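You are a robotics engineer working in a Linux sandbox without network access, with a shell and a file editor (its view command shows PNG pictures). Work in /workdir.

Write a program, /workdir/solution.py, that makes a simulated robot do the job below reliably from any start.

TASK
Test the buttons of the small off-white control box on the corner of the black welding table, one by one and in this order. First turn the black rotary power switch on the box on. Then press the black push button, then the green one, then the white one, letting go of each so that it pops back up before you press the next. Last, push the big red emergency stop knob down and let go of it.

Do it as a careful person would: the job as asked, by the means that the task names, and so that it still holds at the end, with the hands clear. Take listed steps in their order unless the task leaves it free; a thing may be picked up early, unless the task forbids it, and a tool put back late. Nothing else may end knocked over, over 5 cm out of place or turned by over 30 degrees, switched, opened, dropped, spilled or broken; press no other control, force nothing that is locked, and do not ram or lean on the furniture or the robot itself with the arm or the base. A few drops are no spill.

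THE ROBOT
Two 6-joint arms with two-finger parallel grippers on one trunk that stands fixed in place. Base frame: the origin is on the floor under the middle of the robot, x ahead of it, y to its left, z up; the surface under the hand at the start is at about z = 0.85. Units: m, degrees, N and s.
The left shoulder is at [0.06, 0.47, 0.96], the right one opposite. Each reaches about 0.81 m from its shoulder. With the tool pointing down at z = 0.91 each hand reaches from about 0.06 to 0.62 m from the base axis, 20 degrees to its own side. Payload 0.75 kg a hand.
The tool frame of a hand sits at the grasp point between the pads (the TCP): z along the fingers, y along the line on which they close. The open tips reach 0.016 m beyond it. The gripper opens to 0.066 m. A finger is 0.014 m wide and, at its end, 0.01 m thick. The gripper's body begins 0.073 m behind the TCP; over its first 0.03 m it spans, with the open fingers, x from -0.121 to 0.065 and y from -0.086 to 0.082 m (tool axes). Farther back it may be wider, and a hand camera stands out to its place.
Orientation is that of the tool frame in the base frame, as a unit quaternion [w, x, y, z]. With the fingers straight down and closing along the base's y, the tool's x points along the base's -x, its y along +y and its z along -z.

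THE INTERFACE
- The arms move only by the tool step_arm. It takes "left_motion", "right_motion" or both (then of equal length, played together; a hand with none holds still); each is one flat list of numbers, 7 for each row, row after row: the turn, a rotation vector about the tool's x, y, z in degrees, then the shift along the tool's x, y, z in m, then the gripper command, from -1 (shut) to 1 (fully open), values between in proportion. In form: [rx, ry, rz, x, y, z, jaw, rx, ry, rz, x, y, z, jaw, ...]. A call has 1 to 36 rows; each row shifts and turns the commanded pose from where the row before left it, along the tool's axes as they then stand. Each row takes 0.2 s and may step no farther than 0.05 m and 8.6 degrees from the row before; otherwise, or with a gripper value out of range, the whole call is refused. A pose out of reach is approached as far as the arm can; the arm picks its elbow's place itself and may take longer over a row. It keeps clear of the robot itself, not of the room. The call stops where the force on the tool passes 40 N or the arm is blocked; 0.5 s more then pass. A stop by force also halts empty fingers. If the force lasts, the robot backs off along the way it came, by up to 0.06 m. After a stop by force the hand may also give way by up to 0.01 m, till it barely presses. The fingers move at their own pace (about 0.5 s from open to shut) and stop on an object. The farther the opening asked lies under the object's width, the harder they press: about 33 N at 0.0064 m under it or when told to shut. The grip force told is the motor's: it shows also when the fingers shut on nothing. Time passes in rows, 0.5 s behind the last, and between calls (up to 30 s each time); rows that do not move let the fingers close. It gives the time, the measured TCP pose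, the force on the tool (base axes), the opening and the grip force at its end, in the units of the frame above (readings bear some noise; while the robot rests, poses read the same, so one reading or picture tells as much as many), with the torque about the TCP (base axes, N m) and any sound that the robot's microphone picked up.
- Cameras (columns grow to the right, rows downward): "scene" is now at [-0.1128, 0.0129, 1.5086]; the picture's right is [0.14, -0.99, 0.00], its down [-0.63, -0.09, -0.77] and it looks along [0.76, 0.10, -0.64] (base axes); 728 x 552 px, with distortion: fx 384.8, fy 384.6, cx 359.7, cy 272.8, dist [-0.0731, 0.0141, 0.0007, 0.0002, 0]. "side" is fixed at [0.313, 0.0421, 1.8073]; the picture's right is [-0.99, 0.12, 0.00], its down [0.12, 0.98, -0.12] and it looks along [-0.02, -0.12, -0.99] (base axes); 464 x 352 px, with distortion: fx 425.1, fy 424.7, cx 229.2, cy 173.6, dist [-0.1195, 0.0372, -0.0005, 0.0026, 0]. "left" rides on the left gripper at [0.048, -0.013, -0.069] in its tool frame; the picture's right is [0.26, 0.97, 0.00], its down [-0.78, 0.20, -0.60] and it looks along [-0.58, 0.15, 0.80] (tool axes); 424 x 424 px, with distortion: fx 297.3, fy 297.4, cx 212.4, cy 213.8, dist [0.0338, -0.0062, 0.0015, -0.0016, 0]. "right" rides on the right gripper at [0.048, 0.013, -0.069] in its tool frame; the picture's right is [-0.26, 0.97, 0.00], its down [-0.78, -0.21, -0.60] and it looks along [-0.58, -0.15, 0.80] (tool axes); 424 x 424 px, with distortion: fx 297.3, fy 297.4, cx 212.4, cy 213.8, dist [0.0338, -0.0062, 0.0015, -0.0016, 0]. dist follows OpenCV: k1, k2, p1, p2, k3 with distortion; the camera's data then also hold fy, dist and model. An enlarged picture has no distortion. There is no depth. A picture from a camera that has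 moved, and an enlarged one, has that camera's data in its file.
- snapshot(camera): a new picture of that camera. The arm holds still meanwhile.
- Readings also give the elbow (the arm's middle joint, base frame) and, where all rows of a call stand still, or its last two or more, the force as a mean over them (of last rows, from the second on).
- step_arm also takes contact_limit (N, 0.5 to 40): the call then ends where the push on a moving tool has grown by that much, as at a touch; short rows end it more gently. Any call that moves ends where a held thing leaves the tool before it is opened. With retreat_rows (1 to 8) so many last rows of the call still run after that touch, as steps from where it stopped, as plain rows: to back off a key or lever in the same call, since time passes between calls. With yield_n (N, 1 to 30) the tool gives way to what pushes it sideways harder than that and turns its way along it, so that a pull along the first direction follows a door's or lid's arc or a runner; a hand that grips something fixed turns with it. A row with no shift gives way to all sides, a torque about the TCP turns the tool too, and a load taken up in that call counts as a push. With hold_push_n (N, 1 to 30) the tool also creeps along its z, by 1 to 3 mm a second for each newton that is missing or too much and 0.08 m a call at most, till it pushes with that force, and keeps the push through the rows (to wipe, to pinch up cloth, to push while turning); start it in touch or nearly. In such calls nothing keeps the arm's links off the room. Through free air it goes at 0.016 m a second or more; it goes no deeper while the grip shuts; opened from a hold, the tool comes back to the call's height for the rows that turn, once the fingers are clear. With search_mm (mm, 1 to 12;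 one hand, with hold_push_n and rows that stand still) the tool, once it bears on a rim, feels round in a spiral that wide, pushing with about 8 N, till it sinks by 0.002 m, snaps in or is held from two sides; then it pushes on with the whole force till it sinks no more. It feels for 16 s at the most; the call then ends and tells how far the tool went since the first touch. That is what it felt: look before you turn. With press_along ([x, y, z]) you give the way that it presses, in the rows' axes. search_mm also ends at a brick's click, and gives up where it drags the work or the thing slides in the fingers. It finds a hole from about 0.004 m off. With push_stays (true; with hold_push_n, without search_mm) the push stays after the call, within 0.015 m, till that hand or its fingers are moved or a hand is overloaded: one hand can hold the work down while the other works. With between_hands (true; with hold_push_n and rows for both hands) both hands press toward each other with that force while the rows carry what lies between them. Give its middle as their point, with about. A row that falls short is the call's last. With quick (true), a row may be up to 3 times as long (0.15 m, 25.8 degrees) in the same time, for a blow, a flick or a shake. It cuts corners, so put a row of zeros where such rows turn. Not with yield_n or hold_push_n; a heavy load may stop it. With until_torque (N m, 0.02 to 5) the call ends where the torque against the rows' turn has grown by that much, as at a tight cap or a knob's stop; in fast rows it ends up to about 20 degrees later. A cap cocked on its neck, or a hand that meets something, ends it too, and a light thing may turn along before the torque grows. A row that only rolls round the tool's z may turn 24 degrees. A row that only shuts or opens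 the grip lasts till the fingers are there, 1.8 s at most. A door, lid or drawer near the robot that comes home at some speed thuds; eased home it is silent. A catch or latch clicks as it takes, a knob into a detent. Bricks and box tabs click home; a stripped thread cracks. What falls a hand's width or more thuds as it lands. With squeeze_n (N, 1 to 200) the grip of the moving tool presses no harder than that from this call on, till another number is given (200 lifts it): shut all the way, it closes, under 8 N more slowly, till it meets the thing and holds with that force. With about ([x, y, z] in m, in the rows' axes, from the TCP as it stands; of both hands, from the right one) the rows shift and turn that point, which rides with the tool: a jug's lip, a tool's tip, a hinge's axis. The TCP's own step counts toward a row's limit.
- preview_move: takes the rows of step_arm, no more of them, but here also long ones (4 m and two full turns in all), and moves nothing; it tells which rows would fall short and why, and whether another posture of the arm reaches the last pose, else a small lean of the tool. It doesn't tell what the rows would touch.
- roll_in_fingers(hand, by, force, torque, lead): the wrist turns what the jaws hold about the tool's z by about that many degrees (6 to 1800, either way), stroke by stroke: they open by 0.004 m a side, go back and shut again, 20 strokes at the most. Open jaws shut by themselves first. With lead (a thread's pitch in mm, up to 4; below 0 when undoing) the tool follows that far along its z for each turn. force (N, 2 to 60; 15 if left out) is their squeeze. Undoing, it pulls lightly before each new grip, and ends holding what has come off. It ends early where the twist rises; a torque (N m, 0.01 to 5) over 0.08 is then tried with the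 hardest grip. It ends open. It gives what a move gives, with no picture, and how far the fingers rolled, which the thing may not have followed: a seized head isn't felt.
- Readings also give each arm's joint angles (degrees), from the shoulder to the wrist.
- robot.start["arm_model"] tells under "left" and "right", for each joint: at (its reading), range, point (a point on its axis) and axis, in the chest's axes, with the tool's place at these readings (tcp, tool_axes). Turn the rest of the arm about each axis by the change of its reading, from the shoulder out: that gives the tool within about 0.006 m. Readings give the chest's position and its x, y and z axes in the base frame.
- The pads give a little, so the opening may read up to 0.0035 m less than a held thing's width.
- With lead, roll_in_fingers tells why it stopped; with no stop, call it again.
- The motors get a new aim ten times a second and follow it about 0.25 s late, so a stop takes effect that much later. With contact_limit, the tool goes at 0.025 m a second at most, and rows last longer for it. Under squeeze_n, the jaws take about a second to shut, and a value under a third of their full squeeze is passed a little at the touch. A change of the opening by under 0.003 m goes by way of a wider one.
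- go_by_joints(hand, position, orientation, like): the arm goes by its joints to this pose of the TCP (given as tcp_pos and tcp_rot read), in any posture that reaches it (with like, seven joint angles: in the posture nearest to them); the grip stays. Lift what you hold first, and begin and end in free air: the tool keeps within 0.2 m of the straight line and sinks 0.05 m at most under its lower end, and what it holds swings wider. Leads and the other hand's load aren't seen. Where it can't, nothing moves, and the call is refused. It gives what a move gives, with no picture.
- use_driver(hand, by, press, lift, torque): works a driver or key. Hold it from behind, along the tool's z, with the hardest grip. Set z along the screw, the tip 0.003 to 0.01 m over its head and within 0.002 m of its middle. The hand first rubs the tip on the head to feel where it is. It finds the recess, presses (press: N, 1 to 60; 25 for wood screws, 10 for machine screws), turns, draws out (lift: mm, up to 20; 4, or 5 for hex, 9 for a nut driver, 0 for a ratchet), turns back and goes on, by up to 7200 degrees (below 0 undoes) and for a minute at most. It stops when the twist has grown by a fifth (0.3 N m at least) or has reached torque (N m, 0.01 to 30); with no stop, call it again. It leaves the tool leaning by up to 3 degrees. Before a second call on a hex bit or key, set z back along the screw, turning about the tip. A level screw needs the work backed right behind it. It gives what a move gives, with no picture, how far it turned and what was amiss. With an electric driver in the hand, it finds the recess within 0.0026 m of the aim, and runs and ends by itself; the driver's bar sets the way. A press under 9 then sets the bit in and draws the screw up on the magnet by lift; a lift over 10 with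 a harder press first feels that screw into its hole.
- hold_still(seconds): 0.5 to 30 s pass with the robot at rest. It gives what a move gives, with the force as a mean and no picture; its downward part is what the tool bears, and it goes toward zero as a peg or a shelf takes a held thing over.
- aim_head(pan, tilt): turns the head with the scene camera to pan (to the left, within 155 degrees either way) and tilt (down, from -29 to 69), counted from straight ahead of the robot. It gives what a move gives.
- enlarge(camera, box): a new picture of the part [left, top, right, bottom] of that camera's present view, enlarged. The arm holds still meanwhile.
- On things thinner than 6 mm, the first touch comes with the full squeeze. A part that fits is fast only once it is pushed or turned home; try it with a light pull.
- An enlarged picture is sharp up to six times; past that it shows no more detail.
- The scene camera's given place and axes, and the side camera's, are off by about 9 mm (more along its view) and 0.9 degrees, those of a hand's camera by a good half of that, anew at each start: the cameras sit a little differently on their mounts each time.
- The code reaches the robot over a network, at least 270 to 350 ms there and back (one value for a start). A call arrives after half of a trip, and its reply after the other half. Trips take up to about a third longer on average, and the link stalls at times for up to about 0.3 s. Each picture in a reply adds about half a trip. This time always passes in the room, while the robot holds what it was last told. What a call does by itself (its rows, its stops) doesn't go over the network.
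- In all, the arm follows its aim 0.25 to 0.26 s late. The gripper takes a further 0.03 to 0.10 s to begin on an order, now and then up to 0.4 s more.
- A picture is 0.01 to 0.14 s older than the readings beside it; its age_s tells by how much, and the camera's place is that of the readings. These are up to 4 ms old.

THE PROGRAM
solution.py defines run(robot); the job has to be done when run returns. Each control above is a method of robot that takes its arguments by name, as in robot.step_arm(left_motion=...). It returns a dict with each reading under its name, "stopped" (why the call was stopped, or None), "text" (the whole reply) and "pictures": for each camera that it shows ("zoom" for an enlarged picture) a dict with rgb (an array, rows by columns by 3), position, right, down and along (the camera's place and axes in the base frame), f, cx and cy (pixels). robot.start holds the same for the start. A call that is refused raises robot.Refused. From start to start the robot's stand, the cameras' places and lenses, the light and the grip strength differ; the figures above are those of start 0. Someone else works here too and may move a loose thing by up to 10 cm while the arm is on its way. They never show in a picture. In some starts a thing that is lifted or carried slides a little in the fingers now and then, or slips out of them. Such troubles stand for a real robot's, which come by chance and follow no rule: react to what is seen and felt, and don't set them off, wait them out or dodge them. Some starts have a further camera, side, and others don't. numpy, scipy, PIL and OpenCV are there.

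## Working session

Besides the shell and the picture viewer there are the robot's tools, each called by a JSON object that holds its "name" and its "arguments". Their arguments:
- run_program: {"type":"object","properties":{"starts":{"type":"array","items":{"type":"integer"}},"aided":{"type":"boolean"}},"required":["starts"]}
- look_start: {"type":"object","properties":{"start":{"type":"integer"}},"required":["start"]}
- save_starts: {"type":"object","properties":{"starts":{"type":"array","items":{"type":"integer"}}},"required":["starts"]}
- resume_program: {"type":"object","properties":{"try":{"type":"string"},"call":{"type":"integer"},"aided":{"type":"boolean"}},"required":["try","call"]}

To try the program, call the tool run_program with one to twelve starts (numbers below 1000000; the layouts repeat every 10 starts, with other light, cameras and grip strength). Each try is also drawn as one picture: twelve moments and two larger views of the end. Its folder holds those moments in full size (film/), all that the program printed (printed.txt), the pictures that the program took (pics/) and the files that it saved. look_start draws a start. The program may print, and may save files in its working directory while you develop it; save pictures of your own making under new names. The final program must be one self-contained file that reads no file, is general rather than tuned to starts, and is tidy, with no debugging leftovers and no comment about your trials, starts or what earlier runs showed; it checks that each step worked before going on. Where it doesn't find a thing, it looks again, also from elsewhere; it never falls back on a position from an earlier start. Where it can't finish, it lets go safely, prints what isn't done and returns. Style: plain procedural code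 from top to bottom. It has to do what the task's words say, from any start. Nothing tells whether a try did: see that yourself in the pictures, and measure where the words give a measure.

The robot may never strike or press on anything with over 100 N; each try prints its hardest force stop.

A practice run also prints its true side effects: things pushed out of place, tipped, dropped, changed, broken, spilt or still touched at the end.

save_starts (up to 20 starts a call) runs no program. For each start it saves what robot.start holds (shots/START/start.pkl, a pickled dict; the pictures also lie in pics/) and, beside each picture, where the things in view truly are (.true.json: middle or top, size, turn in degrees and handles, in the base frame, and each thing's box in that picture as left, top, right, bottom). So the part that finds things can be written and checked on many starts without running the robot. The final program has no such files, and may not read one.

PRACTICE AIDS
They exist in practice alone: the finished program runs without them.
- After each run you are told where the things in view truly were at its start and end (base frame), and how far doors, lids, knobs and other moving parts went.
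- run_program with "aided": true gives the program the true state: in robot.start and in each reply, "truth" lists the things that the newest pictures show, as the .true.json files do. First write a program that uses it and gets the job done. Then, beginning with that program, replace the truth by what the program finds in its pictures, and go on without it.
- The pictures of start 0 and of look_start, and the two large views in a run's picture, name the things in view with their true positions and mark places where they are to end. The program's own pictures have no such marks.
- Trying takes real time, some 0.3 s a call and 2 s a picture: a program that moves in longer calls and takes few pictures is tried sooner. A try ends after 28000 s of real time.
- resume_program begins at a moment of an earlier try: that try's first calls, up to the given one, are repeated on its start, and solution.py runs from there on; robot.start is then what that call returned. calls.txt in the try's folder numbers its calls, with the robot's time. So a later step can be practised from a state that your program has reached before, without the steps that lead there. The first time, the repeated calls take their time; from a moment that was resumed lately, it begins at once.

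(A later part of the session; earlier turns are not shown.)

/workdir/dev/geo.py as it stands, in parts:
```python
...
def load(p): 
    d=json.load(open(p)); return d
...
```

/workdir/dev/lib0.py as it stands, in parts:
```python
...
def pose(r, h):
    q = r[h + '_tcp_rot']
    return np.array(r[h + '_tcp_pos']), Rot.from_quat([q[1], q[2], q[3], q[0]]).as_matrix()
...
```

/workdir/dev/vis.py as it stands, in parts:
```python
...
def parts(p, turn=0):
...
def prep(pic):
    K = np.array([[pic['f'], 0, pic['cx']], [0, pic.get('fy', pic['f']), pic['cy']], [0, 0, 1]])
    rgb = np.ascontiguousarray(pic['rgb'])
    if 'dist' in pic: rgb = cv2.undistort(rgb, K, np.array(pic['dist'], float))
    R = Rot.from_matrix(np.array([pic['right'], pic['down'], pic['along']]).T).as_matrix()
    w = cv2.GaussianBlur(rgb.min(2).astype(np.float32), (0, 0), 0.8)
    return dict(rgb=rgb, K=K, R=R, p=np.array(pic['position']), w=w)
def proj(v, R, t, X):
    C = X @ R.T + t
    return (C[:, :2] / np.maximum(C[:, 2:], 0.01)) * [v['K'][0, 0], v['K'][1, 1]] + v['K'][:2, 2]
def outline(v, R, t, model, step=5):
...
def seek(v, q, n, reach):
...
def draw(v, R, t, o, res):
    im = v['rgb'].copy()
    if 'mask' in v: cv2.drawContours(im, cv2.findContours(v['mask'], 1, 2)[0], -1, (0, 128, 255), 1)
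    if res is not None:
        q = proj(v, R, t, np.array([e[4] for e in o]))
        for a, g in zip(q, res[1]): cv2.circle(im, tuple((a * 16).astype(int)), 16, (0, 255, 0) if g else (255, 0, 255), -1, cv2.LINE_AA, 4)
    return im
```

View /workdir/pics/a.png

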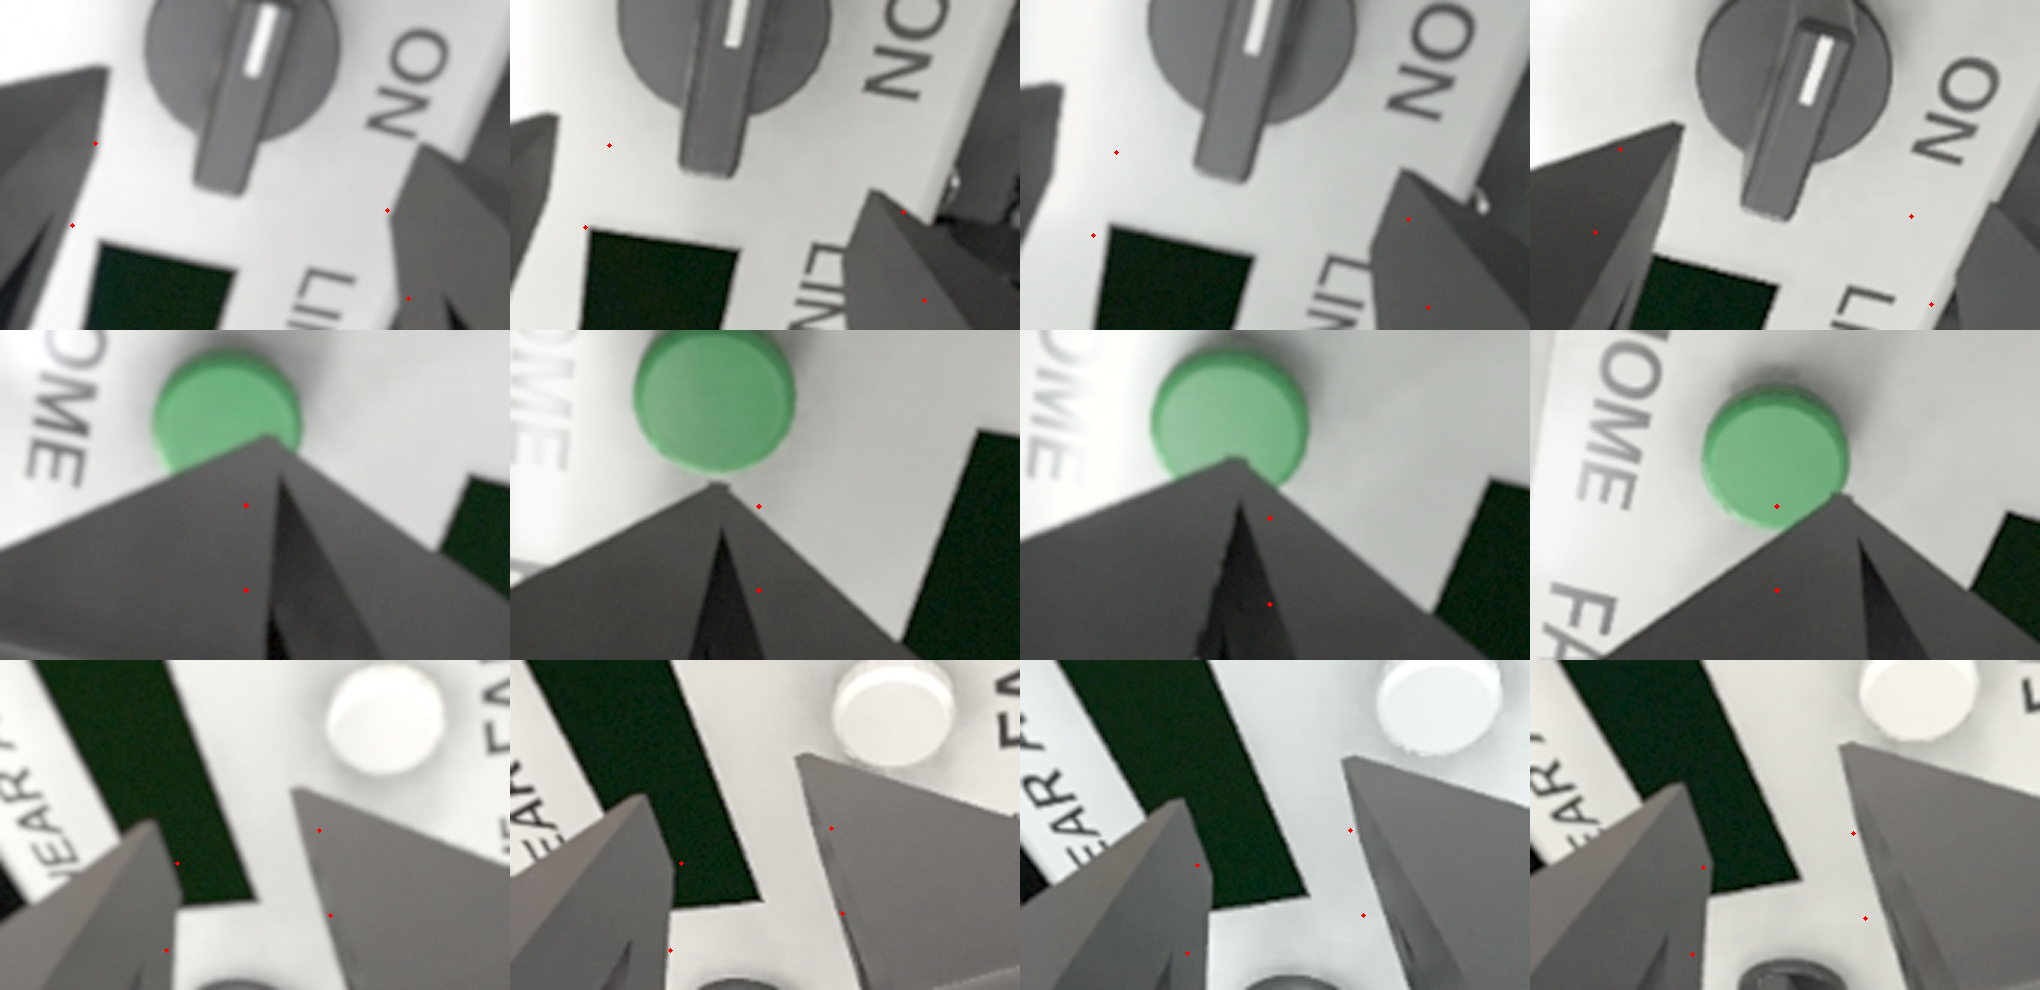

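```bash
cd /workdir; cat > dev/fin.py <<'EOF'
import sys; sys.path.insert(0,'dev')
from vis import *
from lib0 import pose
import pickle, json
from PIL import Image
np.set_printoptions(precision=1,suppress=True,linewidth=200)
Q=dict(a=0.005,t=0.0015,b=0.011,b2=0.011,T=0.02,c=0.011,yi=0.0,yi2=0.0)
def finger(Q,w):
    o={}
    for s in (-1,1):
        X=np.array([[Q['a'],Q['yi'],.016],[-Q['a'],Q['yi'],.016],[Q['a'],Q['t'],.016],[-Q['a'],Q['t'],.016],[Q['b'],Q['yi2'],-.01],[-Q['c'],Q['yi2'],-.01],[Q['b2'],Q['T'],-.01],[-Q['b2'],Q['T'],-.01]])
        X[:,1]=s*(X[:,1]+w/2); o[s]=X
    return o
def samples(v,R,t,Q,w):
    m=finger(Q,w)
    return [e for e in outline(v,R,t,m,3) if e[4][2]>-0.008]
D={}
for st in range(4):
    for e in pickle.load(open(f'runs/004_start{st}/log.pkl','rb')):
        v=prep(e['pic']); h=e['hand']; pt,Rt=pose(e['r'],h)
        R=v['R'].T@Rt; t=v['R'].T@(pt-v['p'])
        D.setdefault((st,h),[]).append([v,R,t,e['r'][h+'_width']])
off={}
for key,L in D.items():
    R=Rot.from_matrix([l[1] for l in L]).mean().as_matrix(); t=np.mean([l[2] for l in L],0)
    for l in L: l[1],l[2]=R,t
    g=np.arange(-0.012,0.0121,0.001); G=np.array(np.meshgrid(g,g,g[::3])).reshape(3,-1).T; sc=np.zeros(len(G))
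    for v,R,t,w in L:
        if v['K'][0,0]>400: continue
        o=samples(v,R,t,Q,w); X=np.array([e[4] for e in o]); n=np.array([e[5] for e in o])
        C=(X@R.T+t)[None]+G[:,None]; q=C[...,:2]/C[...,2:]*v['K'][0,0]+v['K'][:2,2]
        f=lambda p: map_coordinates(v['w'],[p[...,1],p[...,0]],order=0,mode='nearest')
        sc+=np.clip(f(q+4*n)-f(q-4*n),-100,100).sum(1)
    off[key]=G[sc.argmax()].copy()
print({k:v*1000 for k,v in off.items()})
keys=list(Q)
for it,reach in enumerate((10,8,6,5,4,3,3,3,3,3)):
    N=len(keys)+3*len(D); A=np.eye(N)*1.0; b=np.zeros(N)
    for gi,(key,L) in enumerate(D.items()):
        for v,R,t,w in L:
            z=v['K'][0,0]/297
            o=samples(v,R,t+off[key],Q,w)
            if not o: continue
            X=np.array([e[4] for e in o]); n=np.array([e[5] for e in o]); C=X@R.T+t+off[key]; q=proj(v,R,t+off[key],X)
            d,g=seek(v,q,n,int(reach*z)); wt=np.clip((g-15)/25,0,1)/(1+(d/z/(0.3*reach))**2)/z**2
            G=np.c_[n/C[:,2:],-(n*C[:,:2]).sum(1)/C[:,2]**2]*v['K'][0,0]; Gw=G@R
            dm=[finger({**Q,k:Q[k]+1e-3},w) for k in keys]
            J=np.zeros((len(o),N)); J[:,len(keys)+3*gi:len(keys)+3*gi+3]=G*1e-3
            J[:,:len(keys)]=[[Gw[m]@((M[e[0]][e[1]]*(1-e[3])+M[e[0]][e[2]]*e[3])-e[4]) for M in dm] for m,e in enumerate(o)]
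            A+=J.T@(J*wt[:,None]); b+=J.T@(wt*d)
    x=np.linalg.solve(A,b)
    for k,d in zip(keys,x): Q[k]+=d*1e-3
    for gi,key in enumerate(D): off[key]+=x[len(keys)+3*gi:len(keys)+3*gi+3]*1e-3
    print({k:round(float(v)*1000,2) for k,v in Q.items()})
for k in off: print(k,off[k]*1000,D[k][0][1].T@off[k]*1000)
print(np.mean([D[k][0][1].T@off[k]*1000 for k in off],0))
ims=[]
for key in [(0,'left'),(3,'right')]:
    for v,R,t,w in D[key][:10]:
        o=samples(v,R,t+off[key],Q,w)
        if v['K'][0,0]>400: ims.append(draw(v,R,t+off[key],o,(0,[1]*len(o))))
Image.fromarray(np.vstack([np.hstack(ims[i:i+4]) for i in range(0,len(ims),4)])).save('pics/a.png')
EOF
time python3 dev/fin.py | tail -13
```

```text
{'a': 5.0, 't': -0.35, 'b': 6.66, 'b2': 10.85, 'T': 11.31, 'c': 14.19, 'yi': 0.92, 'yi2': 2.25}
{'a': 5.01, 't': -0.34, 'b': 6.98, 'b2': 10.85, 'T': 11.31, 'c': 14.2, 'yi': 0.94, 'yi2': 2.27}
{'a': 5.01, 't': -0.33, 'b': 7.22, 'b2': 10.86, 'T': 11.32, 'c': 14.22, 'yi': 0.95, 'yi2': 2.29}
{'a': 5.0, 't': -0.33, 'b': 7.41, 'b2': 10.86, 'T': 11.32, 'c': 14.24, 'yi': 0.96, 'yi2': 2.3}
(0, 'left') [ 1.4 -2.7 -3.7] [ 4.6  0.2 -1.4]
(0, 'right') [-1.5 -1.2  4.9] [-1.5 -2.   4.7]
(1, 'left') [-5.2  2.  -2.6] [-1.4 -5.  -3.3]
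(1, 'right') [-2.6 -3.5  1.2] [ 2.6 -2.   3. ]
(2, 'left') [ -4.   -0.2 -11.5] [ 5.8 -5.6 -9.1]
(2, 'right') [ 0.3 -2.5 -3.3] [ 3.8  1.3 -1.2]
(3, 'left') [ 5.7  2.8 -4. ] [ 1.6  5.5 -4.9]
(3, 'right') [-0.7 -4.3 -2.5] [5.  0.6 0.6]
[ 2.6 -0.9 -1.4]
real	0m21.173s
user	0m20.680s
sys	0m0.845s
```

View /workdir/pics/a.png

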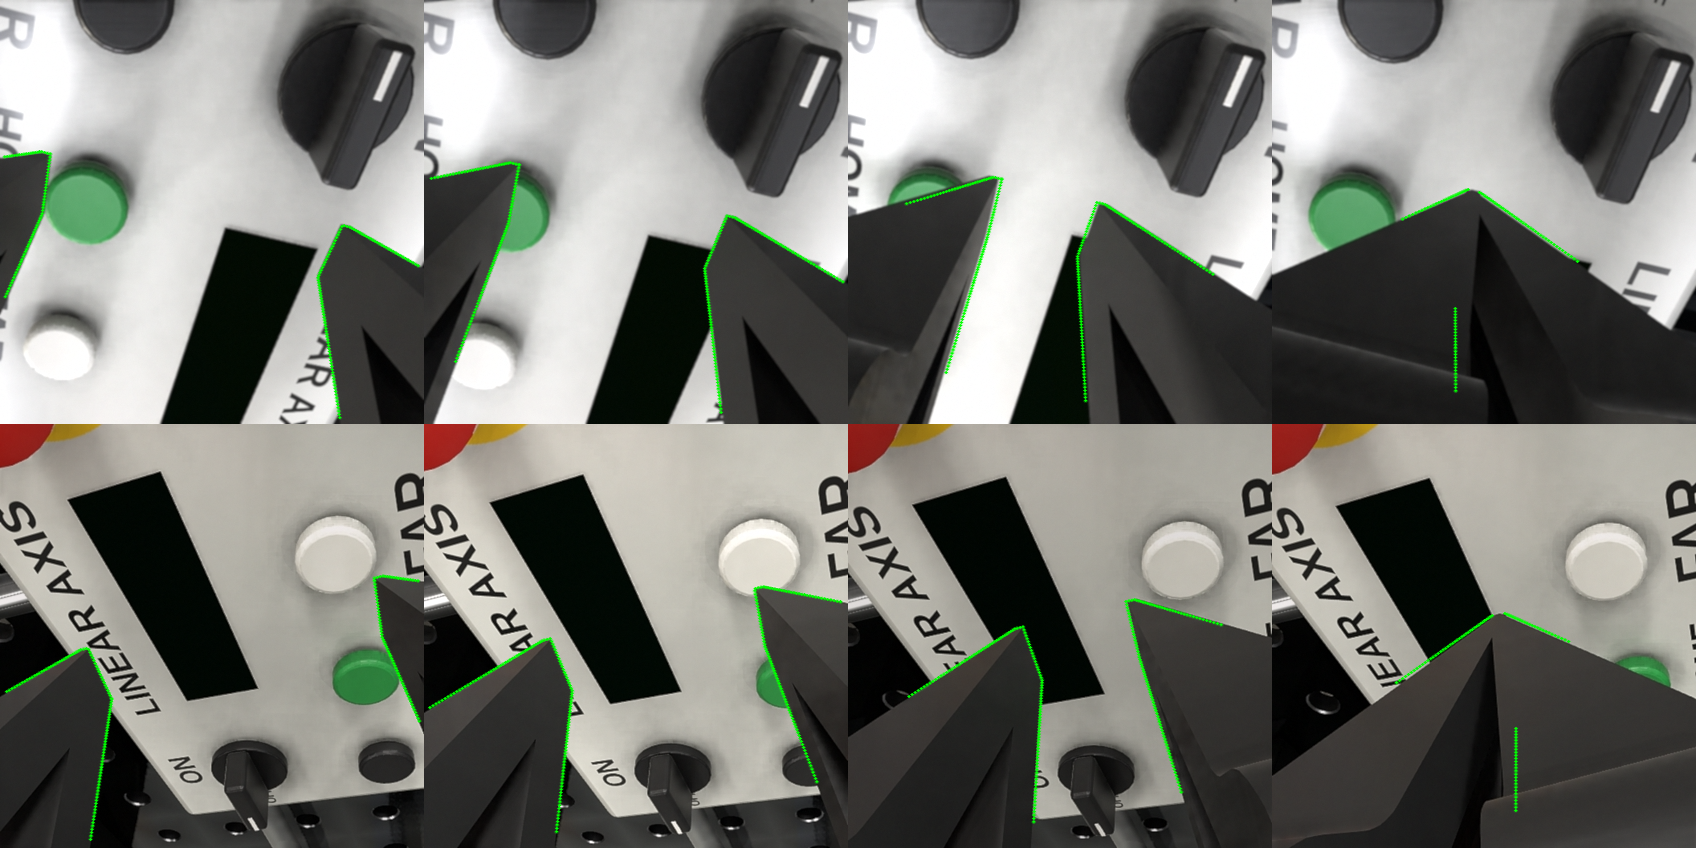

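```bash
cd /workdir; cat > dev/core.py <<'EOF'
import cv2
import numpy as np
from scipy.ndimage import map_coordinates
from scipy.spatial.transform import Rotation

# The box's frame: origin where the switch's axis meets the face, x toward the
# ON mark, y toward the OFF mark, z up. Lengths in m.
BUTTONS = {"black": (-0.055, 0.007), "green": (-0.055, -0.043), "white": (-0.055, -0.093)}
BUTTON_TOP, BUTTON_TRAVEL = 0.008, 0.004
KNOB, KNOB_TOP, KNOB_TRAVEL = (0.0, -0.172), 0.038, 0.007
BLADE_TOP = 0.025
BOX_HEIGHT = 0.056

TIP = np.array([0.0, 0.0, 0.016])
WRIST_TO_TIP = 0.216
DOWN = np.diag([-1.0, 1.0, -1.0])
SIDE = {"left": 1.0, "right": -1.0}


class Trouble(Exception):
    """A step could not be done."""


# ---------------------------------------------------------------- geometry

def turn(vector):
    return Rotation.from_rotvec(vector).as_matrix()


def yaw(degrees):
    return turn([0.0, 0.0, np.radians(degrees)])


def ring(centre, radius, z):
    a = np.linspace(0, 2 * np.pi, 24, endpoint=False)
    return np.c_[centre[0] + radius * np.cos(a), centre[1] + radius * np.sin(a), np.full(24, z)]


def rectangle(x0, x1, y0, y1, z):
    return np.array([[x0, y0, z], [x1, y0, z], [x1, y1, z], [x0, y1, z]])


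def blade_shape(angle):
    return np.vstack([rectangle(-0.0038, 0.0038, -0.0155, 0.0155, z) for z in (0.006, BLADE_TOP)]) @ yaw(-angle).T


def box_shapes(angle):
    """The box's parts as convex clouds of points, with the switch turned by this angle."""
    shapes = {
        "case": np.vstack([rectangle(-0.092, 0.042, -0.207, 0.037, 0.0),
                           rectangle(-0.095, 0.045, -0.21, 0.04, -0.003),
                           rectangle(-0.095, 0.045, -0.21, 0.04, -0.054)]),
        "display": rectangle(-0.0165, 0.011, -0.1275, -0.043, 0.0005),
        "collar": ring(KNOB, 0.03, 0.0),
        "knob": np.vstack([ring(KNOB, r, z) for r, z in
                           ((0.02, 0.0262), (0.02, 0.032), (0.0184, 0.034), (0.014, 0.0355), (0.007, 0.037))]),
        "dial": np.vstack([ring((0, 0), 0.0157, z) for z in (0.0014, 0.0062)]),
        "blade": blade_shape(angle),
    }
    for name in ("black", "green"):
        shapes[name] = np.vstack([ring(BUTTONS[name], 0.0108, z) for z in (0.0024, 0.0075)])
    return shapes


def finger_shapes(width, whole=False):
    """The two fingertips, or a generous hull of the whole fingers, in the tool's frame."""
    points = [[0.005, -0.0003, 0.016], [-0.005, -0.0003, 0.016], [0.005, 0.001, 0.016], [-0.005, 0.001, 0.016],
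              [0.0109, 0.0023, -0.01], [-0.0142, 0.0023, -0.01], [0.0109, 0.0113, -0.01], [-0.0109, 0.0113, -0.01]]
    if whole:
        points += [[x, y, z] for x, z in ((0.014, -0.02), (-0.02, -0.02), (0.02, -0.05), (-0.03, -0.05))
                   for y in (0.0, 0.03)]
    points = np.array(points) + [0, width / 2, 0]
    return {"one": points, "other": points * [1, -1, 1]}


# ---------------------------------------------------------------- pictures

def view_of(picture):
    """An undistorted picture with its camera. All dark and coloured parts are dim in 'light'."""
    k = np.array([[picture["f"], 0, picture["cx"]], [0, picture.get("fy", picture["f"]), picture["cy"]], [0, 0, 1.0]])
    rgb = np.ascontiguousarray(picture["rgb"])
    if "dist" in picture:
        size = rgb.shape[1::-1]
        maps = cv2.initUndistortRectifyMap(k, np.array(picture["dist"], float), None, k, size, cv2.CV_32FC1)
        rgb = cv2.remap(rgb, *maps, cv2.INTER_LINEAR, borderMode=cv2.BORDER_REPLICATE)
    axes = np.array([picture["right"], picture["down"], picture["along"]]).T
    return {"rgb": rgb, "light": cv2.GaussianBlur(rgb.min(axis=2).astype(np.float32), (0, 0), 0.8),
            "f": k.diagonal()[:2], "centre": k[:2, 2], "position": np.array(picture["position"], float),
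            "axes": Rotation.from_matrix(axes).as_matrix()}


def project(view, points):
    return points[..., :2] / np.maximum(points[..., 2:], 0.01) * view["f"] + view["centre"]


def sample(image, pixels):
    return map_coordinates(image, [pixels[..., 1], pixels[..., 0]], order=1, mode="nearest")


def hull_of(view, points):
    """A convex part's outline: its corners (camera frame), their pixels, and its sides' normals and lengths."""
    pixels = project(view, points)
    order = cv2.convexHull(pixels.astype(np.float32), returnPoints=False)[:, 0]
    sides = np.roll(pixels[order], -1, axis=0) - pixels[order]
    lengths = np.maximum(np.linalg.norm(sides, axis=1), 1e-6)
    return points[order], pixels[order], np.c_[sides[:, 1], -sides[:, 0]] / lengths[:, None], lengths


def outside(hull, pixels):
    """How many pixels outside of an outline each pixel lies."""
    return ((pixels[:, None] - hull[1]) * hull[2]).sum(axis=2).max(axis=1)


def outline(view, shapes, rot, shift, covers=(), step=4.0):
    """Visible points on the parts' outlines (camera frame), their normals toward the light side, their parts."""
    hulls = {name: hull_of(view, points @ rot.T + shift) for name, points in shapes.items()}
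    size = np.array(view["light"].shape[::-1])
    found = []
    for name, (corners, _, normals, lengths) in hulls.items():
        ends = np.r_[0, np.cumsum(lengths)]
        along = np.arange(0, ends[-1], max(step, ends[-1] / 800))
        side = np.searchsorted(ends, along, "right") - 1
        share = ((along - ends[side]) / lengths[side])[:, None]
        points = corners[side] * (1 - share) + np.roll(corners, -1, axis=0)[side] * share
        pixels = project(view, points)
        seen = ((pixels > 5) & (pixels < size - 6)).all(axis=1)
        for other in hulls.keys() - {name, "case"}:
            seen &= outside(hulls[other], pixels) > 3
        for cover in covers:
            seen &= outside(cover, pixels) > 6
        found.append((points[seen], normals[side][seen] * (-1 if name == "case" else 1), np.full(seen.sum(), name)))
    return [np.concatenate(column) for column in zip(*found)]


def seek_edges(view, pixels, normals, reach):
    """How far along each normal the best step from dark to light lies, and its height."""
    offsets = np.arange(-reach - 1.0, reach + 1.5)
    profile = sample(view["light"], pixels[:, None] + normals[:, None] * offsets[:, None])
    rise, offsets = profile[:, 2:] - profile[:, :-2], offsets[1:-1]
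    best = np.clip((rise * (1 - 0.5 * (offsets / reach) ** 2)).argmax(axis=1), 1, len(offsets) - 2)
    before, peak, after = (rise[np.arange(len(rise)), best + k] for k in (-1, 0, 1))
    fine = np.clip(0.5 * (before - after) / np.minimum(before - 2 * peak + after, -1e-3), -1, 1)
    return offsets[best] + fine, peak


def slopes(view, points, normals):
    """Pixels that an edge moves along its normal for each metre that its point moves."""
    depth = points[:, 2:]
    return np.c_[normals, -(normals * points[:, :2]).sum(axis=1, keepdims=True) / depth] * view["f"][0] / depth


def contrast(view, pixels, normals, gap):
    step = sample(view["light"], pixels + gap * normals) - sample(view["light"], pixels - gap * normals)
    return np.clip(step, -80, 80).sum(axis=-1)


def fit_box(view, shapes, rot, shift, pivot, covers, spread, reaches):
    """Moves the model onto the picture's edges. Gives its pose and the share of edges that agree."""
    prior = np.r_[np.full(3, np.radians(spread[0]) ** -2), np.full(3, spread[1] ** -2.0)]
    moved = np.zeros(6)
    for reach in reaches:
        points, normals, names = outline(view, shapes, rot, shift, covers)
        if len(points) < 40:
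            return rot, shift, 0.0
        pixels = project(view, points)
        miss, rise = seek_edges(view, pixels, normals, reach)
        slope = slopes(view, points, normals)
        jacobian = np.c_[np.cross(points - pivot, slope), slope]
        trust = np.clip(rise / 25, 0, 1) * np.where(names == "case", 0.5, 1.0) / (2.0 * reach)
        change = np.zeros(6)
        for scale in (1.0, 0.5, 0.3, 0.3):
            weights = trust / (1 + ((miss - jacobian @ change) / (scale * reach)) ** 2)
            change = np.linalg.solve(jacobian.T @ (jacobian * weights[:, None]) + np.diag(prior),
                                     jacobian.T @ (weights * miss) - prior * moved)
        moved += change
        rot, shift = turn(change[:3]) @ rot, turn(change[:3]) @ (shift - pivot) + pivot + change[3:]
    return rot, shift, float(np.mean((abs(miss - jacobian @ change) < 1.5) & (rise > 10)))


def match_box(view, shapes, rot, shift, pivot, covers=(), spread=(4.0, 0.02)):
    """Finds the box near its expected pose: at that pose first, then at the likeliest shifts across the picture."""
    best = fit_box(view, shapes, rot, shift, pivot, covers, spread, (12, 8, 5, 3, 3))
    points, normals, _ = outline(view, shapes, rot, shift, covers, step=8.0)
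    if best[2] > 0.85 or len(points) < 20:
        return best
    steps = np.arange(-0.04, 0.0401, 0.0025)
    shifts = np.array([[x, y, 0.0] for x in steps for y in steps])
    scores = contrast(view, project(view, points + shifts[:, None]), normals, 7)
    for _ in range(5):
        pick = shifts[scores.argmax()]
        scores[np.linalg.norm(shifts - pick, axis=1) < 0.008] = -np.inf
        trial = fit_box(view, shapes, rot, shift + pick, pivot, covers, spread, (24, 16, 12, 8, 5, 3, 3))
        best = max(best, trial, key=lambda fit: fit[2])
        if best[2] > 0.85:
            break
    return best


def finger_edges(view, width, rot, shift):
    points, normals, names = outline(view, finger_shapes(width), rot, shift, step=3.0)
    near_tip = ((points - shift) @ rot)[:, 2] > -0.008
    return points[near_tip], normals[near_tip], names[near_tip]


def fit_fingers(shots, rot, shift):
    """Where the tool truly sits before its camera, from pictures (view, opening) of its tips over the light face."""
    steps = np.arange(-0.016, 0.0161, 0.001)
    shifts = np.array([[x, y, z] for x in steps for y in steps for z in steps[::4]])
    scores = 0
    for view, width in shots:
        points, normals, _ = finger_edges(view, width, rot, shift)
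        scores = scores + contrast(view, project(view, points[::2] + shifts[:, None]), normals[::2], 4)
    shift = shift + shifts[scores.argmax()]
    for reach in (8, 6, 4, 3, 3):
        columns = []
        for view, width in shots:
            points, normals, names = finger_edges(view, width, rot, shift)
            columns.append((*seek_edges(view, project(view, points), normals, reach), slopes(view, points, normals), names))
        miss, rise, slope, names = (np.concatenate(column) for column in zip(*columns))
        weights = np.clip((rise - 15) / 25, 0, 1) / (1 + (miss / (0.4 * reach)) ** 2)
        shift = shift + np.linalg.solve(slope.T @ (slope * weights[:, None]) + 1e5 * np.eye(3), slope.T @ (weights * miss))
    agree = (abs(miss) < 1.5) & (rise > 20)
    return shift, min(agree[names == name].mean() for name in ("one", "other"))


def blade_angle(view, rot, shift, covers=()):
    """How far the switch is turned from OFF, by its blade's outline and white mark, and how clear the mark is."""
    angles = np.arange(-10.0, 100.1, 1.0)
    mark = np.array([[0.0, y, BLADE_TOP] for y in np.linspace(0.0065, 0.0135, 6)])
    scores = []
    for angle in angles:
        lines = [project(view, (mark + [x, 0, 0]) @ (rot @ yaw(-angle)).T + shift) for x in (-0.0026, 0.0, 0.0026)]
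        left, middle, right = (sample(view["light"], line) for line in lines)
        scores.append(np.mean(middle - np.maximum(left, right)))
    return float(angles[np.argmax(scores)]), float(max(scores))


def blobs(mask):
    count, _, stats, centres = cv2.connectedComponentsWithStats(mask.astype(np.uint8))
    return [centres[i] for i in sorted(range(1, count), key=lambda i: -stats[i, 4]) if stats[i, 4] >= 6][:25]


def box_guesses(view, face_z):
    """Rough poses of the box, from each red spot beside yellow that has a green spot at the right distance."""
    hue, saturation, value = np.moveaxis(cv2.cvtColor(view["rgb"], cv2.COLOR_RGB2HSV).astype(int), 2, 0)
    red = ((hue < 8) | (hue > 170)) & (saturation > 110) & (value > 70)
    yellow = (hue > 15) & (hue < 38) & (saturation > 90) & (value > 70)
    green = (hue > 48) & (hue < 85) & (saturation > 60) & (value > 45)

    def on_level(pixel, z):
        ray = view["axes"] @ np.r_[(pixel - view["centre"]) / view["f"], 1.0]
        return view["position"] + ray * (z - view["position"][2]) / min(ray[2], -1e-3)

    span = np.subtract(KNOB, BUTTONS["green"])
    guesses = []
    for knob in blobs(red & (cv2.dilate(yellow.astype(np.uint8), np.ones((31, 31), np.uint8)) > 0)):
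        for button in blobs(green):
            start = on_level(button, face_z + BUTTON_TOP)
            seen = (on_level(knob, face_z + 0.03) - start)[:2]
            misfit = abs(np.log(np.linalg.norm(seen) / np.linalg.norm(span) + 1e-9))
            if misfit < 0.3:
                rot = yaw(np.degrees(np.arctan2(seen[1], seen[0]) - np.arctan2(span[1], span[0])))
                guesses.append((misfit, rot, start - rot @ np.r_[BUTTONS["green"], BUTTON_TOP]))
    return [guess[1:] for guess in sorted(guesses, key=lambda guess: guess[0])[:4]]
EOF
cat > dev/t3.py <<'EOF'
import sys; sys.path.insert(0,'dev')
from core import *
from lib0 import pose
import pickle, json, time
np.set_printoptions(precision=1,suppress=True,linewidth=200)
for st in range(20):
    s=pickle.load(open(f'shots/{st}/start.pkl','rb')); T=json.load(open(f'shots/{st}/pics/000_scene.true.json'))['things'][0]['pivot']
    for cam in ('scene','side'):
        v=view_of(s['pictures'][cam]); t0=time.time()
        G=box_guesses(v,0.906); out=[]
        for R,p in G:
            rot=v['axes'].T@R; sh=v['axes'].T@(p-v['position'])
            f=fit_box(v,box_shapes(0),rot,sh,sh+rot@[-.025,-.085,0],(),(1.5,0.03),(6,4,3,3))
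            out.append((1000*(p-T),round(np.degrees(np.arctan2(R[1,0],R[0,0])),1),round(f[2],2),1000*(v['axes']@f[1]+v['position']-T)))
        print(st,cam,*out,round(time.time()-t0,2))
for st in range(4):
    s=pickle.load(open(f'shots/{st}/start.pkl','rb'))
    L=pickle.load(open(f'runs/004_start{st}/log.pkl','rb'))
    for h,kss in (('left',([2],[4],[10],[4,10])),('right',([15],[17],[19],[15,17,19]))):
        v=view_of(s['pictures'][h]); pt,Rt=pose(s,h); rot=v['axes'].T@Rt; sh=v['axes'].T@(pt-v['position'])
        t0=time.time(); o=[]
        for ks in kss:
            f=fit_fingers([(view_of(L[k]['pic']),L[k]['r'][h+'_width']) for k in ks],rot,sh); o.append(f'{1000*(f[0]-sh)} {f[1]:.2f}')
        print(st,h,*o,round(time.time()-t0,2))
EOF
python3 dev/t3.py | sed 's/array//g; s/np.float64//g'
```

```text
0 scene (([-3.1,  1.7,  0. ]), (0.5), 0.91, ([ 11.3,   0.5, -13. ])) 0.05
0 side (([-9. , -5.2,  0. ]), (0.1), 0.99, ([-8.9, -5.7,  4.2])) 0.03
1 scene (([ 3.8, -8.2,  0. ]), (1.8), 0.95, ([  5.6, -10.3,   2.2])) 0.04
1 side (([5.7, 3.9, 0. ]), (0.7), 1.0, ([ 7.7,  4.1, -0.9])) 0.03
2 scene (([ 6.6, -3.8,  0. ]), (1.0), 0.93, ([15.5, -4.3, -5.5])) 0.04
2 side (([-12.5,  -6.9,   0. ]), (0.4), 0.98, ([-12.9,  -5.8,  -5.8])) 0.03
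3 scene (([11.8, -4.9,  0. ]), (1.0), 0.9, ([20.1, -6.2, -4.7])) 0.05
3 side (([ 4. , 11.2,  0. ]), (0.1), 0.99, ([ 3.5, 11. , -4.4])) 0.02
4 scene (([-8.6,  0. ,  0. ]), (1.7), 0.93, ([  8.3,   0.9, -14.8])) 0.03
4 side (([-5.5, -3.7,  0. ]), (0.7), 0.91, ([  0.3,  -4.1, -12.3])) 0.02
5 scene (([-22.3,   6.4,   0. ]), (1.1), 0.92, ([ -7.1,   6.9, -14.8])) 0.05
5 side (([-2.9,  2.5,  0. ]), (-0.3), 0.99, ([-3.1,  2.1, -1.4])) 0.04
6 scene (([-14.2,   6.3,   0. ]), (1.4), 0.92, ([-6.3,  5.4, -6.2])) 0.03
6 side (([9.4, 3.3, 0. ]), (-0.5), 0.95, ([  7.3,   4.4, -13.3])) 0.02
7 scene (([3.1, 1.3, 0. ]), (0.8), 0.92, ([13.5,  0.9, -6.9])) 0.04
7 side (([-4.1, -8.4,  0. ]), (0.1), 0.97, ([ -5.8,  -4. , -11.9])) 0.03
8 scene (([14.9, 11.2,  0. ]), (3.6), 0.95, ([15.9,  9.2,  4.6])) 0.03
8 side (([-10.5,   3.4,   0. ]), (-0.4), 0.95, ([-11.3,   3.3,  -5.6])) 0.02
9 scene (([ 5.4, 16.9,  0. ]), (0.9), 0.92, ([12.2, 16.8, -3.3])) 0.05
9 side (([-6. , -6.8,  0. ]), (0.1), 0.86, ([-3.9, -8.9, -7.1])) 0.04
10 scene (([-21. ,  -4.3,   0. ]), (1.5), 0.91, ([ -0.3,  -6.2, -20.2])) 0.03
10 side (([ 6.2, -3.8,  0. ]), (-0.1), 0.91, ([ 6.3, -4.4, -4.1])) 0.02
11 scene (([-21.8,   8.9,   0. ]), (1.3), 0.93, ([-18.3,   8.5,  -0.7])) 0.04
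11 side (([-10.4,   7.2,   0. ]), (0.2), 0.97, ([-10.6,   7.6,  -1.2])) 0.03
12 scene (([14.9,  7.2,  0. ]), (2.5), 0.93, ([ 5.3,  4. , 16.7])) 0.03
12 side (([-4. , -0.2,  0. ]), (0.4), 0.94, ([-5.1,  2. , -7. ])) 0.02
13 scene (([6.1, 7.4, 0. ]), (0.8), 0.91, ([8.6, 6.8, 1.7])) 0.03
13 side (([-5., -4.,  0.]), (-0.2), 0.88, ([-4.3, -3.6, -9.8])) 0.03
14 scene (([-11.5,  -4.4,   0. ]), (0.7), 0.95, ([  5.6,  -3. , -13.9])) 0.05
14 side (([-0.7, 15.5,  0. ]), (0.5), 0.97, ([  3.1,  14.8, -19.2])) 0.03
15 scene (([-1.4,  3. ,  0. ]), (1.6), 0.93, ([-1.5,  1.4,  4.6])) 0.04
15 side (([-0.9, -4.6,  0. ]), (0.5), 0.98, ([ 0.5, -5. , -1.4])) 0.03
16 scene (([13.4, -9.1,  0. ]), (1.8), 0.92, ([ -3.1, -11.6,  22.4])) 0.05
16 side (([2.5, 0.5, 0. ]), (-0.3), 0.81, ([ -0.1,   1.9, -10.3])) 0.03
17 scene (([-2.1,  9. ,  0. ]), (0.4), 0.95, ([ 11.9,  10.7, -11.9])) 0.05
17 side (([-3.3,  7.1,  0. ]), (0.1), 0.94, ([-1.7,  6.5, -1.1])) 0.03
18 scene (([-12.4,   4.2,   0. ]), (0.9), 0.93, ([  9.6,   5.8, -23. ])) 0.04
18 side (([-1.6,  2.6,  0. ]), (-0.1), 0.9, ([ -1. ,   7.4, -14.1])) 0.03
19 scene (([  7.4, -15.3,   0. ]), (2.1), 0.93, ([  6.7, -17.9,   5.4])) 0.03
19 side (([-9. ,  2.7,  0. ]), (0.2), 0.9, ([ -8.1,   3.2, -12.5])) 0.02
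0 left [ 0.6 -2.7 -3.5] 0.77 [ 0.5 -2.7 -3.9] 0.68 [ 0.5 -2.5 -4.8] 0.55 [ 0.5 -2.5 -4.5] 0.64 0.71
0 right [ 0.6 -4.2 20. ] 0.26 [-2.  -0.8  4.1] 0.60 [-1.9 -0.5  2.5] 0.60 [-2.  -0.9  4.6] 0.48 0.74
1 left [-6.   1.4 -2.5] 0.73 [-5.9  1.6 -3.7] 0.43 [-6.   1.4 -2.9] 0.64 [-5.9  1.5 -3.1] 0.53 0.62
1 right [-1.4 -6.3 10.8] 0.18 [-2.9 -3.8  1.2] 0.61 [-2.8 -3.3 -1.1] 0.53 [-2.9 -3.8  1.1] 0.49 0.73
2 left [ -3.6   0.1 -11. ] 0.67 [-9.  -6.3 15.6] 0.27 [ -3.6   0.  -11. ] 0.64 [ -3.6   0.1 -11.3] 0.58 0.61
2 right [ 3.3 -5.3 10.3] 0.20 [ 0.6 -1.7 -3.7] 0.54 [ 0.7 -2.  -2.3] 0.57 [ 0.6 -1.9 -3. ] 0.44 0.87
3 left [ 5.3  3.2 -3. ] 0.56 [ 5.2  3.3 -3.5] 0.68 [ 5.4  3.2 -4. ] 0.25 [ 5.3  3.2 -3.6] 0.43 0.66
3 right [ 1.7 -7.5 11.3] 0.20 [-0.9 -4.1 -1.9] 0.56 [-0.9 -3.7 -3.6] 0.55 [-0.9 -4.1 -1.7] 0.46 0.71
```

```bash
cd /workdir; cat > dev/mot1.py <<'EOF'


# ---------------------------------------------------------------- moving

def tool_pose(reading, hand):
    w, x, y, z = reading[hand + "_tcp_rot"]
    return np.array(reading[hand + "_tcp_pos"]), Rotation.from_quat([x, y, z, w]).as_matrix()


def new_arm(robot, hand):
    view = view_of(robot.start["pictures"][hand])
    position, axes = tool_pose(robot.start, hand)
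    mount = view["axes"].T @ (position - view["position"])
    joints = robot.start["arm_model"][hand]["point"]
    return {"hand": hand, "rot": view["axes"].T @ axes, "mount": mount, "true_mount": mount,
            "shoulder": np.add(robot.start["chest position"], joints[1]), "lean": np.eye(3), "jaw": 1.0}


def tip_pose(job, arm):
    position, axes = tool_pose(job["reading"], arm["hand"])
    return job["rot"].T @ (position + axes @ TIP - job["origin"]), job["rot"].T @ arm["lean"] @ axes


def step(job, arm, goal, goal_axes, pace=0.02, rest=0, **options):
    position, axes = tool_pose(job["reading"], arm["hand"])
    spin = Rotation.from_matrix(axes.T @ goal_axes).as_rotvec()
    count = int(min(33, max(1, np.ceil(np.linalg.norm(goal - position) / pace), np.ceil(np.degrees(np.linalg.norm(spin)) / 7.5))))
    rows = [[*np.degrees(spin) / count, *(axes @ turn(spin * k / count)).T @ (goal - position) / count, arm["jaw"]] for k in range(count)]
    rows += [[0, 0, 0, 0, 0, 0, arm["jaw"]]] * rest
    job["reading"] = job["robot"].step_arm(**{arm["hand"] + "_motion": np.ravel(rows).tolist()}, **options)
    r = job["reading"]; h = arm["hand"]
    print('  step', r['t'], 'd', 1000 * (goal - position), '-> tip', 1000 * tip_pose(job, arm)[0], 'F', r[h + '_contact_force'], 'T', r[h + '_ft_torque'], 'w', r[h + '_width'], r[h + '_gripper_force'], 'elb', r[h + '_joint angles'][3], r['stopped'] or '', {k: v for k, v in r.items() if k not in KNOWN and not k.startswith(('left', 'right'))} or '')
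    return job["reading"]
KNOWN = ('stopped', 'text', 't', 'chest position', 'chest axes', 'head pan, tilt', 'truth', 'pictures')

def move_tip(job, arm, tip, axes, **options):
    goal_axes = arm["lean"].T @ job["rot"] @ axes
    return step(job, arm, job["origin"] + job["rot"] @ tip - goal_axes @ TIP, goal_axes, **options)


def reachable_axes(job, arm, tip, heading):
    spot = job["origin"] + job["rot"] @ tip
    outward = job["rot"].T @ (spot - arm["shoulder"])
    hinge = np.array([outward[1], -outward[0], 0.0]) / np.hypot(*outward[:2])
    for tilt in range(0, 36, 1):
        axes = turn(hinge * np.radians(tilt)) @ yaw(heading) @ DOWN
        if np.linalg.norm(spot - WRIST_TO_TIP * (arm["lean"].T @ job["rot"] @ axes)[:, 2] - arm["shoulder"]) < 0.595:
            break
    return axes


def look(job, arm, fingers=False, spread=(4.0, 0.02)):
    s = job["robot"].snapshot(camera=arm["hand"])
    view = view_of(s["pictures"][arm["hand"]])
    width = job["reading"][arm["hand"] + "_width"]
    if fingers:
        mount, fit = fit_fingers([(view, width)], arm["rot"], arm["mount"])
        print('  fingers', 1000 * (mount - arm["mount"]), round(fit, 2))
        if fit > 0.4:
            arm["true_mount"] = mount
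    axes = view["axes"] @ arm["rot"]
    read_tip = view["position"] + view["axes"] @ arm["mount"] + axes @ TIP
    pivot = arm["true_mount"] + arm["rot"] @ TIP
    rot = arm["rot"] @ (arm["lean"] @ axes).T @ job["rot"]
    shift = pivot - rot @ job["rot"].T @ (read_tip - job["origin"])
    covers = [hull_of(view, p @ arm["rot"].T + arm["true_mount"]) for p in finger_shapes(width, True).values()]
    rot, shift, fit = match_box(view, box_shapes(job["angle"]), rot, shift, pivot, covers, spread)
    tip = rot.T @ (pivot - shift)
    if fit > 0.6:
        job["origin"] = read_tip - job["rot"] @ tip
        arm["lean"] = job["rot"] @ rot.T @ arm["rot"] @ axes.T
    print('  look q %.2f' % fit, 'tip', 1000 * tip, 'origin', 1000 * job["origin"], 'lean', np.degrees(Rotation.from_matrix(arm["lean"]).as_rotvec()), 'blade', np.round(blade_angle(view, rot, shift)), 'TRUE', [round(t['now'] * (1 if t['moves'] == 'turns' else 1000), 1) for t in s.get('truth', [])])
    return view, rot, shift, fit


def zoom(job):
    s = job['robot'].enlarge(camera='scene', box=job['zoombox'])
    return s


def run(robot):
    np.set_printoptions(precision=1, suppress=True, linewidth=200)
    view = view_of(robot.start["pictures"]["scene"])
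    rot, origin = box_guesses(view, 0.85 + BOX_HEIGHT)[0]
    job = {"robot": robot, "reading": robot.start, "rot": rot, "origin": origin, "angle": 0.0}
    c = project(view, view['axes'].T @ (origin + rot @ [-0.025, -0.085, 0] - view['position']))
    job['zoombox'] = [int(c[0] - 90), int(c[1] - 80), int(c[0] + 90), int(c[1] + 56)]
    L, R = new_arm(robot, "left"), new_arm(robot, "right")
    step(job, R, np.array([0.3, -0.42, 1.16]), DOWN, pace=0.04)
    L["jaw"] = 0.0
    for tip, fingers in (([-0.025, 0, 0.10], False), ([-0.003, 0, 0.06], True)):
        tip = np.array(tip)
        move_tip(job, L, tip, reachable_axes(job, L, tip, -90))
        look(job, L, fingers)
    for k in range(8):
        z = tip_pose(job, L)[0][2]
        if z < 0.014: break
        tip = np.array([0, 0, z - max(0.003, 0.45 * (z - 0.011))])
        move_tip(job, L, tip, reachable_axes(job, L, tip, -90), pace=0.01)
        look(job, L)
    zoom(job)
    L["jaw"] = -1.0
    step(job, L, *tool_pose(job["reading"], "left"), rest=3)
    look(job, L)
    for k in range(7):
        p, a = tool_pose(job["reading"], "left")
        step(job, L, p, a @ yaw(15 if k < 5 else 7.5))
        job["angle"] = min(90, job["angle"] + (15 if k < 5 else 7.5))
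        look(job, L)
    L["jaw"] = -0.2
    step(job, L, *tool_pose(job["reading"], "left"), rest=3)
    look(job, L)
    tip = np.array([0, 0, 0.06])
    move_tip(job, L, tip, reachable_axes(job, L, tip, -180)); look(job, L)
    zoom(job)
    for name in ("black", "green", "white", "knob"):
        A = L
        top = BUTTON_TOP
        if name == "knob":
            A = R; top = KNOB_TOP
            p, a = tool_pose(job["reading"], "left")
            step(job, L, p + [-0.08, 0.08, 0.12], DOWN, pace=0.03)
            step(job, L, np.array([0.3, 0.42, 1.16]), DOWN, pace=0.04)
            robot.snapshot(camera='scene')
            R["jaw"] = -0.2
            for tip, fingers in (([-0.04, -0.16, 0.11], False), ([-0.035, -0.17, 0.07], True)):
                tip = np.array(tip)
                move_tip(job, R, tip, reachable_axes(job, R, tip, 90), pace=0.03)
                look(job, R, fingers)
        print(name)
        xy = KNOB if name == "knob" else BUTTONS[name]
        A["jaw"] = -1.0
        tip = np.r_[xy, top + 0.045]
        axes = reachable_axes(job, A, tip, -90 * SIDE[A["hand"]])
        move_tip(job, A, tip, axes); look(job, A)
        for k in range(8):
            z = tip_pose(job, A)[0][2] - top
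            if z < 0.006: break
            move_tip(job, A, np.r_[xy, top + z - max(0.003, 0.45 * z)], axes, pace=0.01); look(job, A)
        for k in range(7 if name != "knob" else 10):
            p, a = tool_pose(job["reading"], A["hand"])
            r = step(job, A, p + [0, 0, -0.005], a); look(job, A)
            if r['stopped']: break
        zoom(job)
        p, a = tool_pose(job["reading"], A["hand"])
        step(job, A, p + [0, 0, 0.07], a); look(job, A)
        zoom(job)
        robot.snapshot(camera='scene')
EOF
cat dev/core.py dev/mot1.py > solution.py
```

```text
(no output)
```

{"name": "run_program", "arguments": {"starts": [0], "aided": true}}

```text
start 0: the program crashed; ended at 99 s after 93 calls; force stops 1, the hardest at 40 N; side effects: none; picture: runs/005_start0/film.png
truly, at the start (base frame, m): axis power switch middle [0.44, 0.055, 0.915], turned to 0.0 degrees (shut 0.0, open 90.0); axis near button middle [0.385, 0.062, 0.91], slid to -0.0 (shut 0.0, open 0.004); axis home button middle [0.385, 0.012, 0.91], slid to -0.0 (shut 0.0, open 0.004); axis far button middle [0.385, -0.038, 0.91], slid to -0.0 (shut 0.0, open 0.004); emergency stop knob middle [0.44, -0.117, 0.932], slid to 0.0 (shut 0.0, open 0.007)
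truly, at the end (base frame, m): axis power switch middle [0.44, 0.055, 0.915], turned to 90.0 degrees (shut 0.0, open 90.0); axis near button middle [0.385, 0.062, 0.91], slid to -0.0 (shut 0.0, open 0.004); axis home button middle [0.385, 0.012, 0.91], slid to -0.0 (shut 0.0, open 0.004); axis far button middle [0.385, -0.038, 0.91], slid to -0.0 (shut 0.0, open 0.004); emergency stop knob middle [0.44, -0.117, 0.932], slid to 0.0 (shut 0.0, open 0.007)
truly, parts that move: axis power switch turns from 0 (shut) to 90 (open) degrees: 0 at the start, 0 to 90 on the way, 90 at the end; axis near button slides from 0 (shut) to 4 (open) mm: -0 at the start, -0 to 4 on the way, -0 at the end; axis home button slides from 0 (shut) to 4 (open) mm: -0 at the start, -0 to 4 on the way, -0 at the end; axis far button slides from 0 (shut) to 4 (open) mm: -0 at the start, -0 to -0 on the way, -0 at the end; emergency stop knob slides from 0 (shut) to 7 (open) mm: 0 at the start, 0 to 0 on the way, 0 at the end; axis carriage slides from 0 (shut) to 1300 (open) mm: -196.2 at the start, -196.2 to -170.8 on the way, -170.8 at the end
 the hardest at 40 N'}
  look q 0.89 tip [-53.7 -44.2   6.9] origin [439.5  48.  903.1] lean [ 2.2 -0.   0.7] blade [94. -0.] TRUE [90.0, -0.0, 4.0, -0.0, 0.0]
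  step 90.2 d [ 0.  0. -5.] -> tip [-54.6 -44.4   7. ] F [5.0, -6.1, 24.4] T [0.8, 0.31, 0.01] w 0.0001 24.6 elb 45.8  {'stops so far': '1, the hardest at 40 N'}
  look q 0.91 tip [-53.7 -44.3   6.8] origin [439.8  47.8 903. ] lean [ 2.2 -0.   0.7] blade [94. -1.] TRUE [90.0, -0.0, 4.0, -0.0, 0.0]
  step 92.9 d [ 0.  0. 70.] -> tip [-54.7 -45.   53.9] F [-16.1, 22.2, -6.3] T [-0.19, -0.25, 0.01] w 0.0001 23.9 elb 28.5  {'stops so far': '1, the hardest at 40 N'}
  look q 0.97 tip [-53.5 -44.2  53.6] origin [439.4  47.2 903.7] lean [ 1.9 -0.   0.2] blade [ 84. 108.] TRUE [90.0, -0.0, -0.0, -0.0, 0.0]
white
  step 96.0 d [ -2.  -45.9  -0.6] -> tip [-53.1 -92.2  32.4] F [19.2, -28.3, 4.7] T [0.18, 0.2, -0.07] w 0.0001 24.6 elb 33.1  {'stops so far': '1, the hardest at 40 N'}
  look q 1.00 tip [-52.3 -93.4  30.5] origin [439.   48.2 905.4] lean [ 2.3 -0.2  0.3] blade [-10.   0.] TRUE [90.0, -0.0, -0.0, -0.0, 0.0]
  step 97.8 d [ -2.5   0.9 -10.4] -> tip [-54.6 -93.2  20.7] F [18.4, -27.1, 2.6] T [0.32, 0.06, 0.05] w 0.0001 24.0 elb 44.4  {'stops so far': '1, the hardest at 40 N'}
Traceback (most recent call last):
  File "solution.py", line 403, in run
    move_tip(job, A, np.r_[xy, top + z - max(0.003, 0.45 * z)], axes, pace=0.01); look(job, A)
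                                                                                  ~~~~^^^^^^^^
  File "solution.py", line 331, in look
    rot, shift, fit = match_box(view, box_shapes(job["angle"]), rot, shift, pivot, covers, spread)
                      ~~~~~~~~~^^^^^^^^^^^^^^^^^^^^^^^^^^^^^^^^^^^^^^^^^^^^^^^^^^^^^^^^^^^^^^^^^^^
  File "solution.py", line 182, in match_box
    best = fit_box(view, shapes, rot, shift, pivot, covers, spread, (12, 8, 5, 3, 3))
  File "solution.py", line 162, in fit_box
    points, normals, names = outline(view, shapes, rot, shift, covers)
                             ~~~~~~~^^^^^^^^^^^^^^^^^^^^^^^^^^^^^^^^^^
  File "solution.py", line 123, in outline
    share = ((along - ends[side]) / lengths[side])[:, None]
                                    ~~~~~~~^^^^^^
IndexError: index 7 is out of bounds for axis 0 with size 7
```

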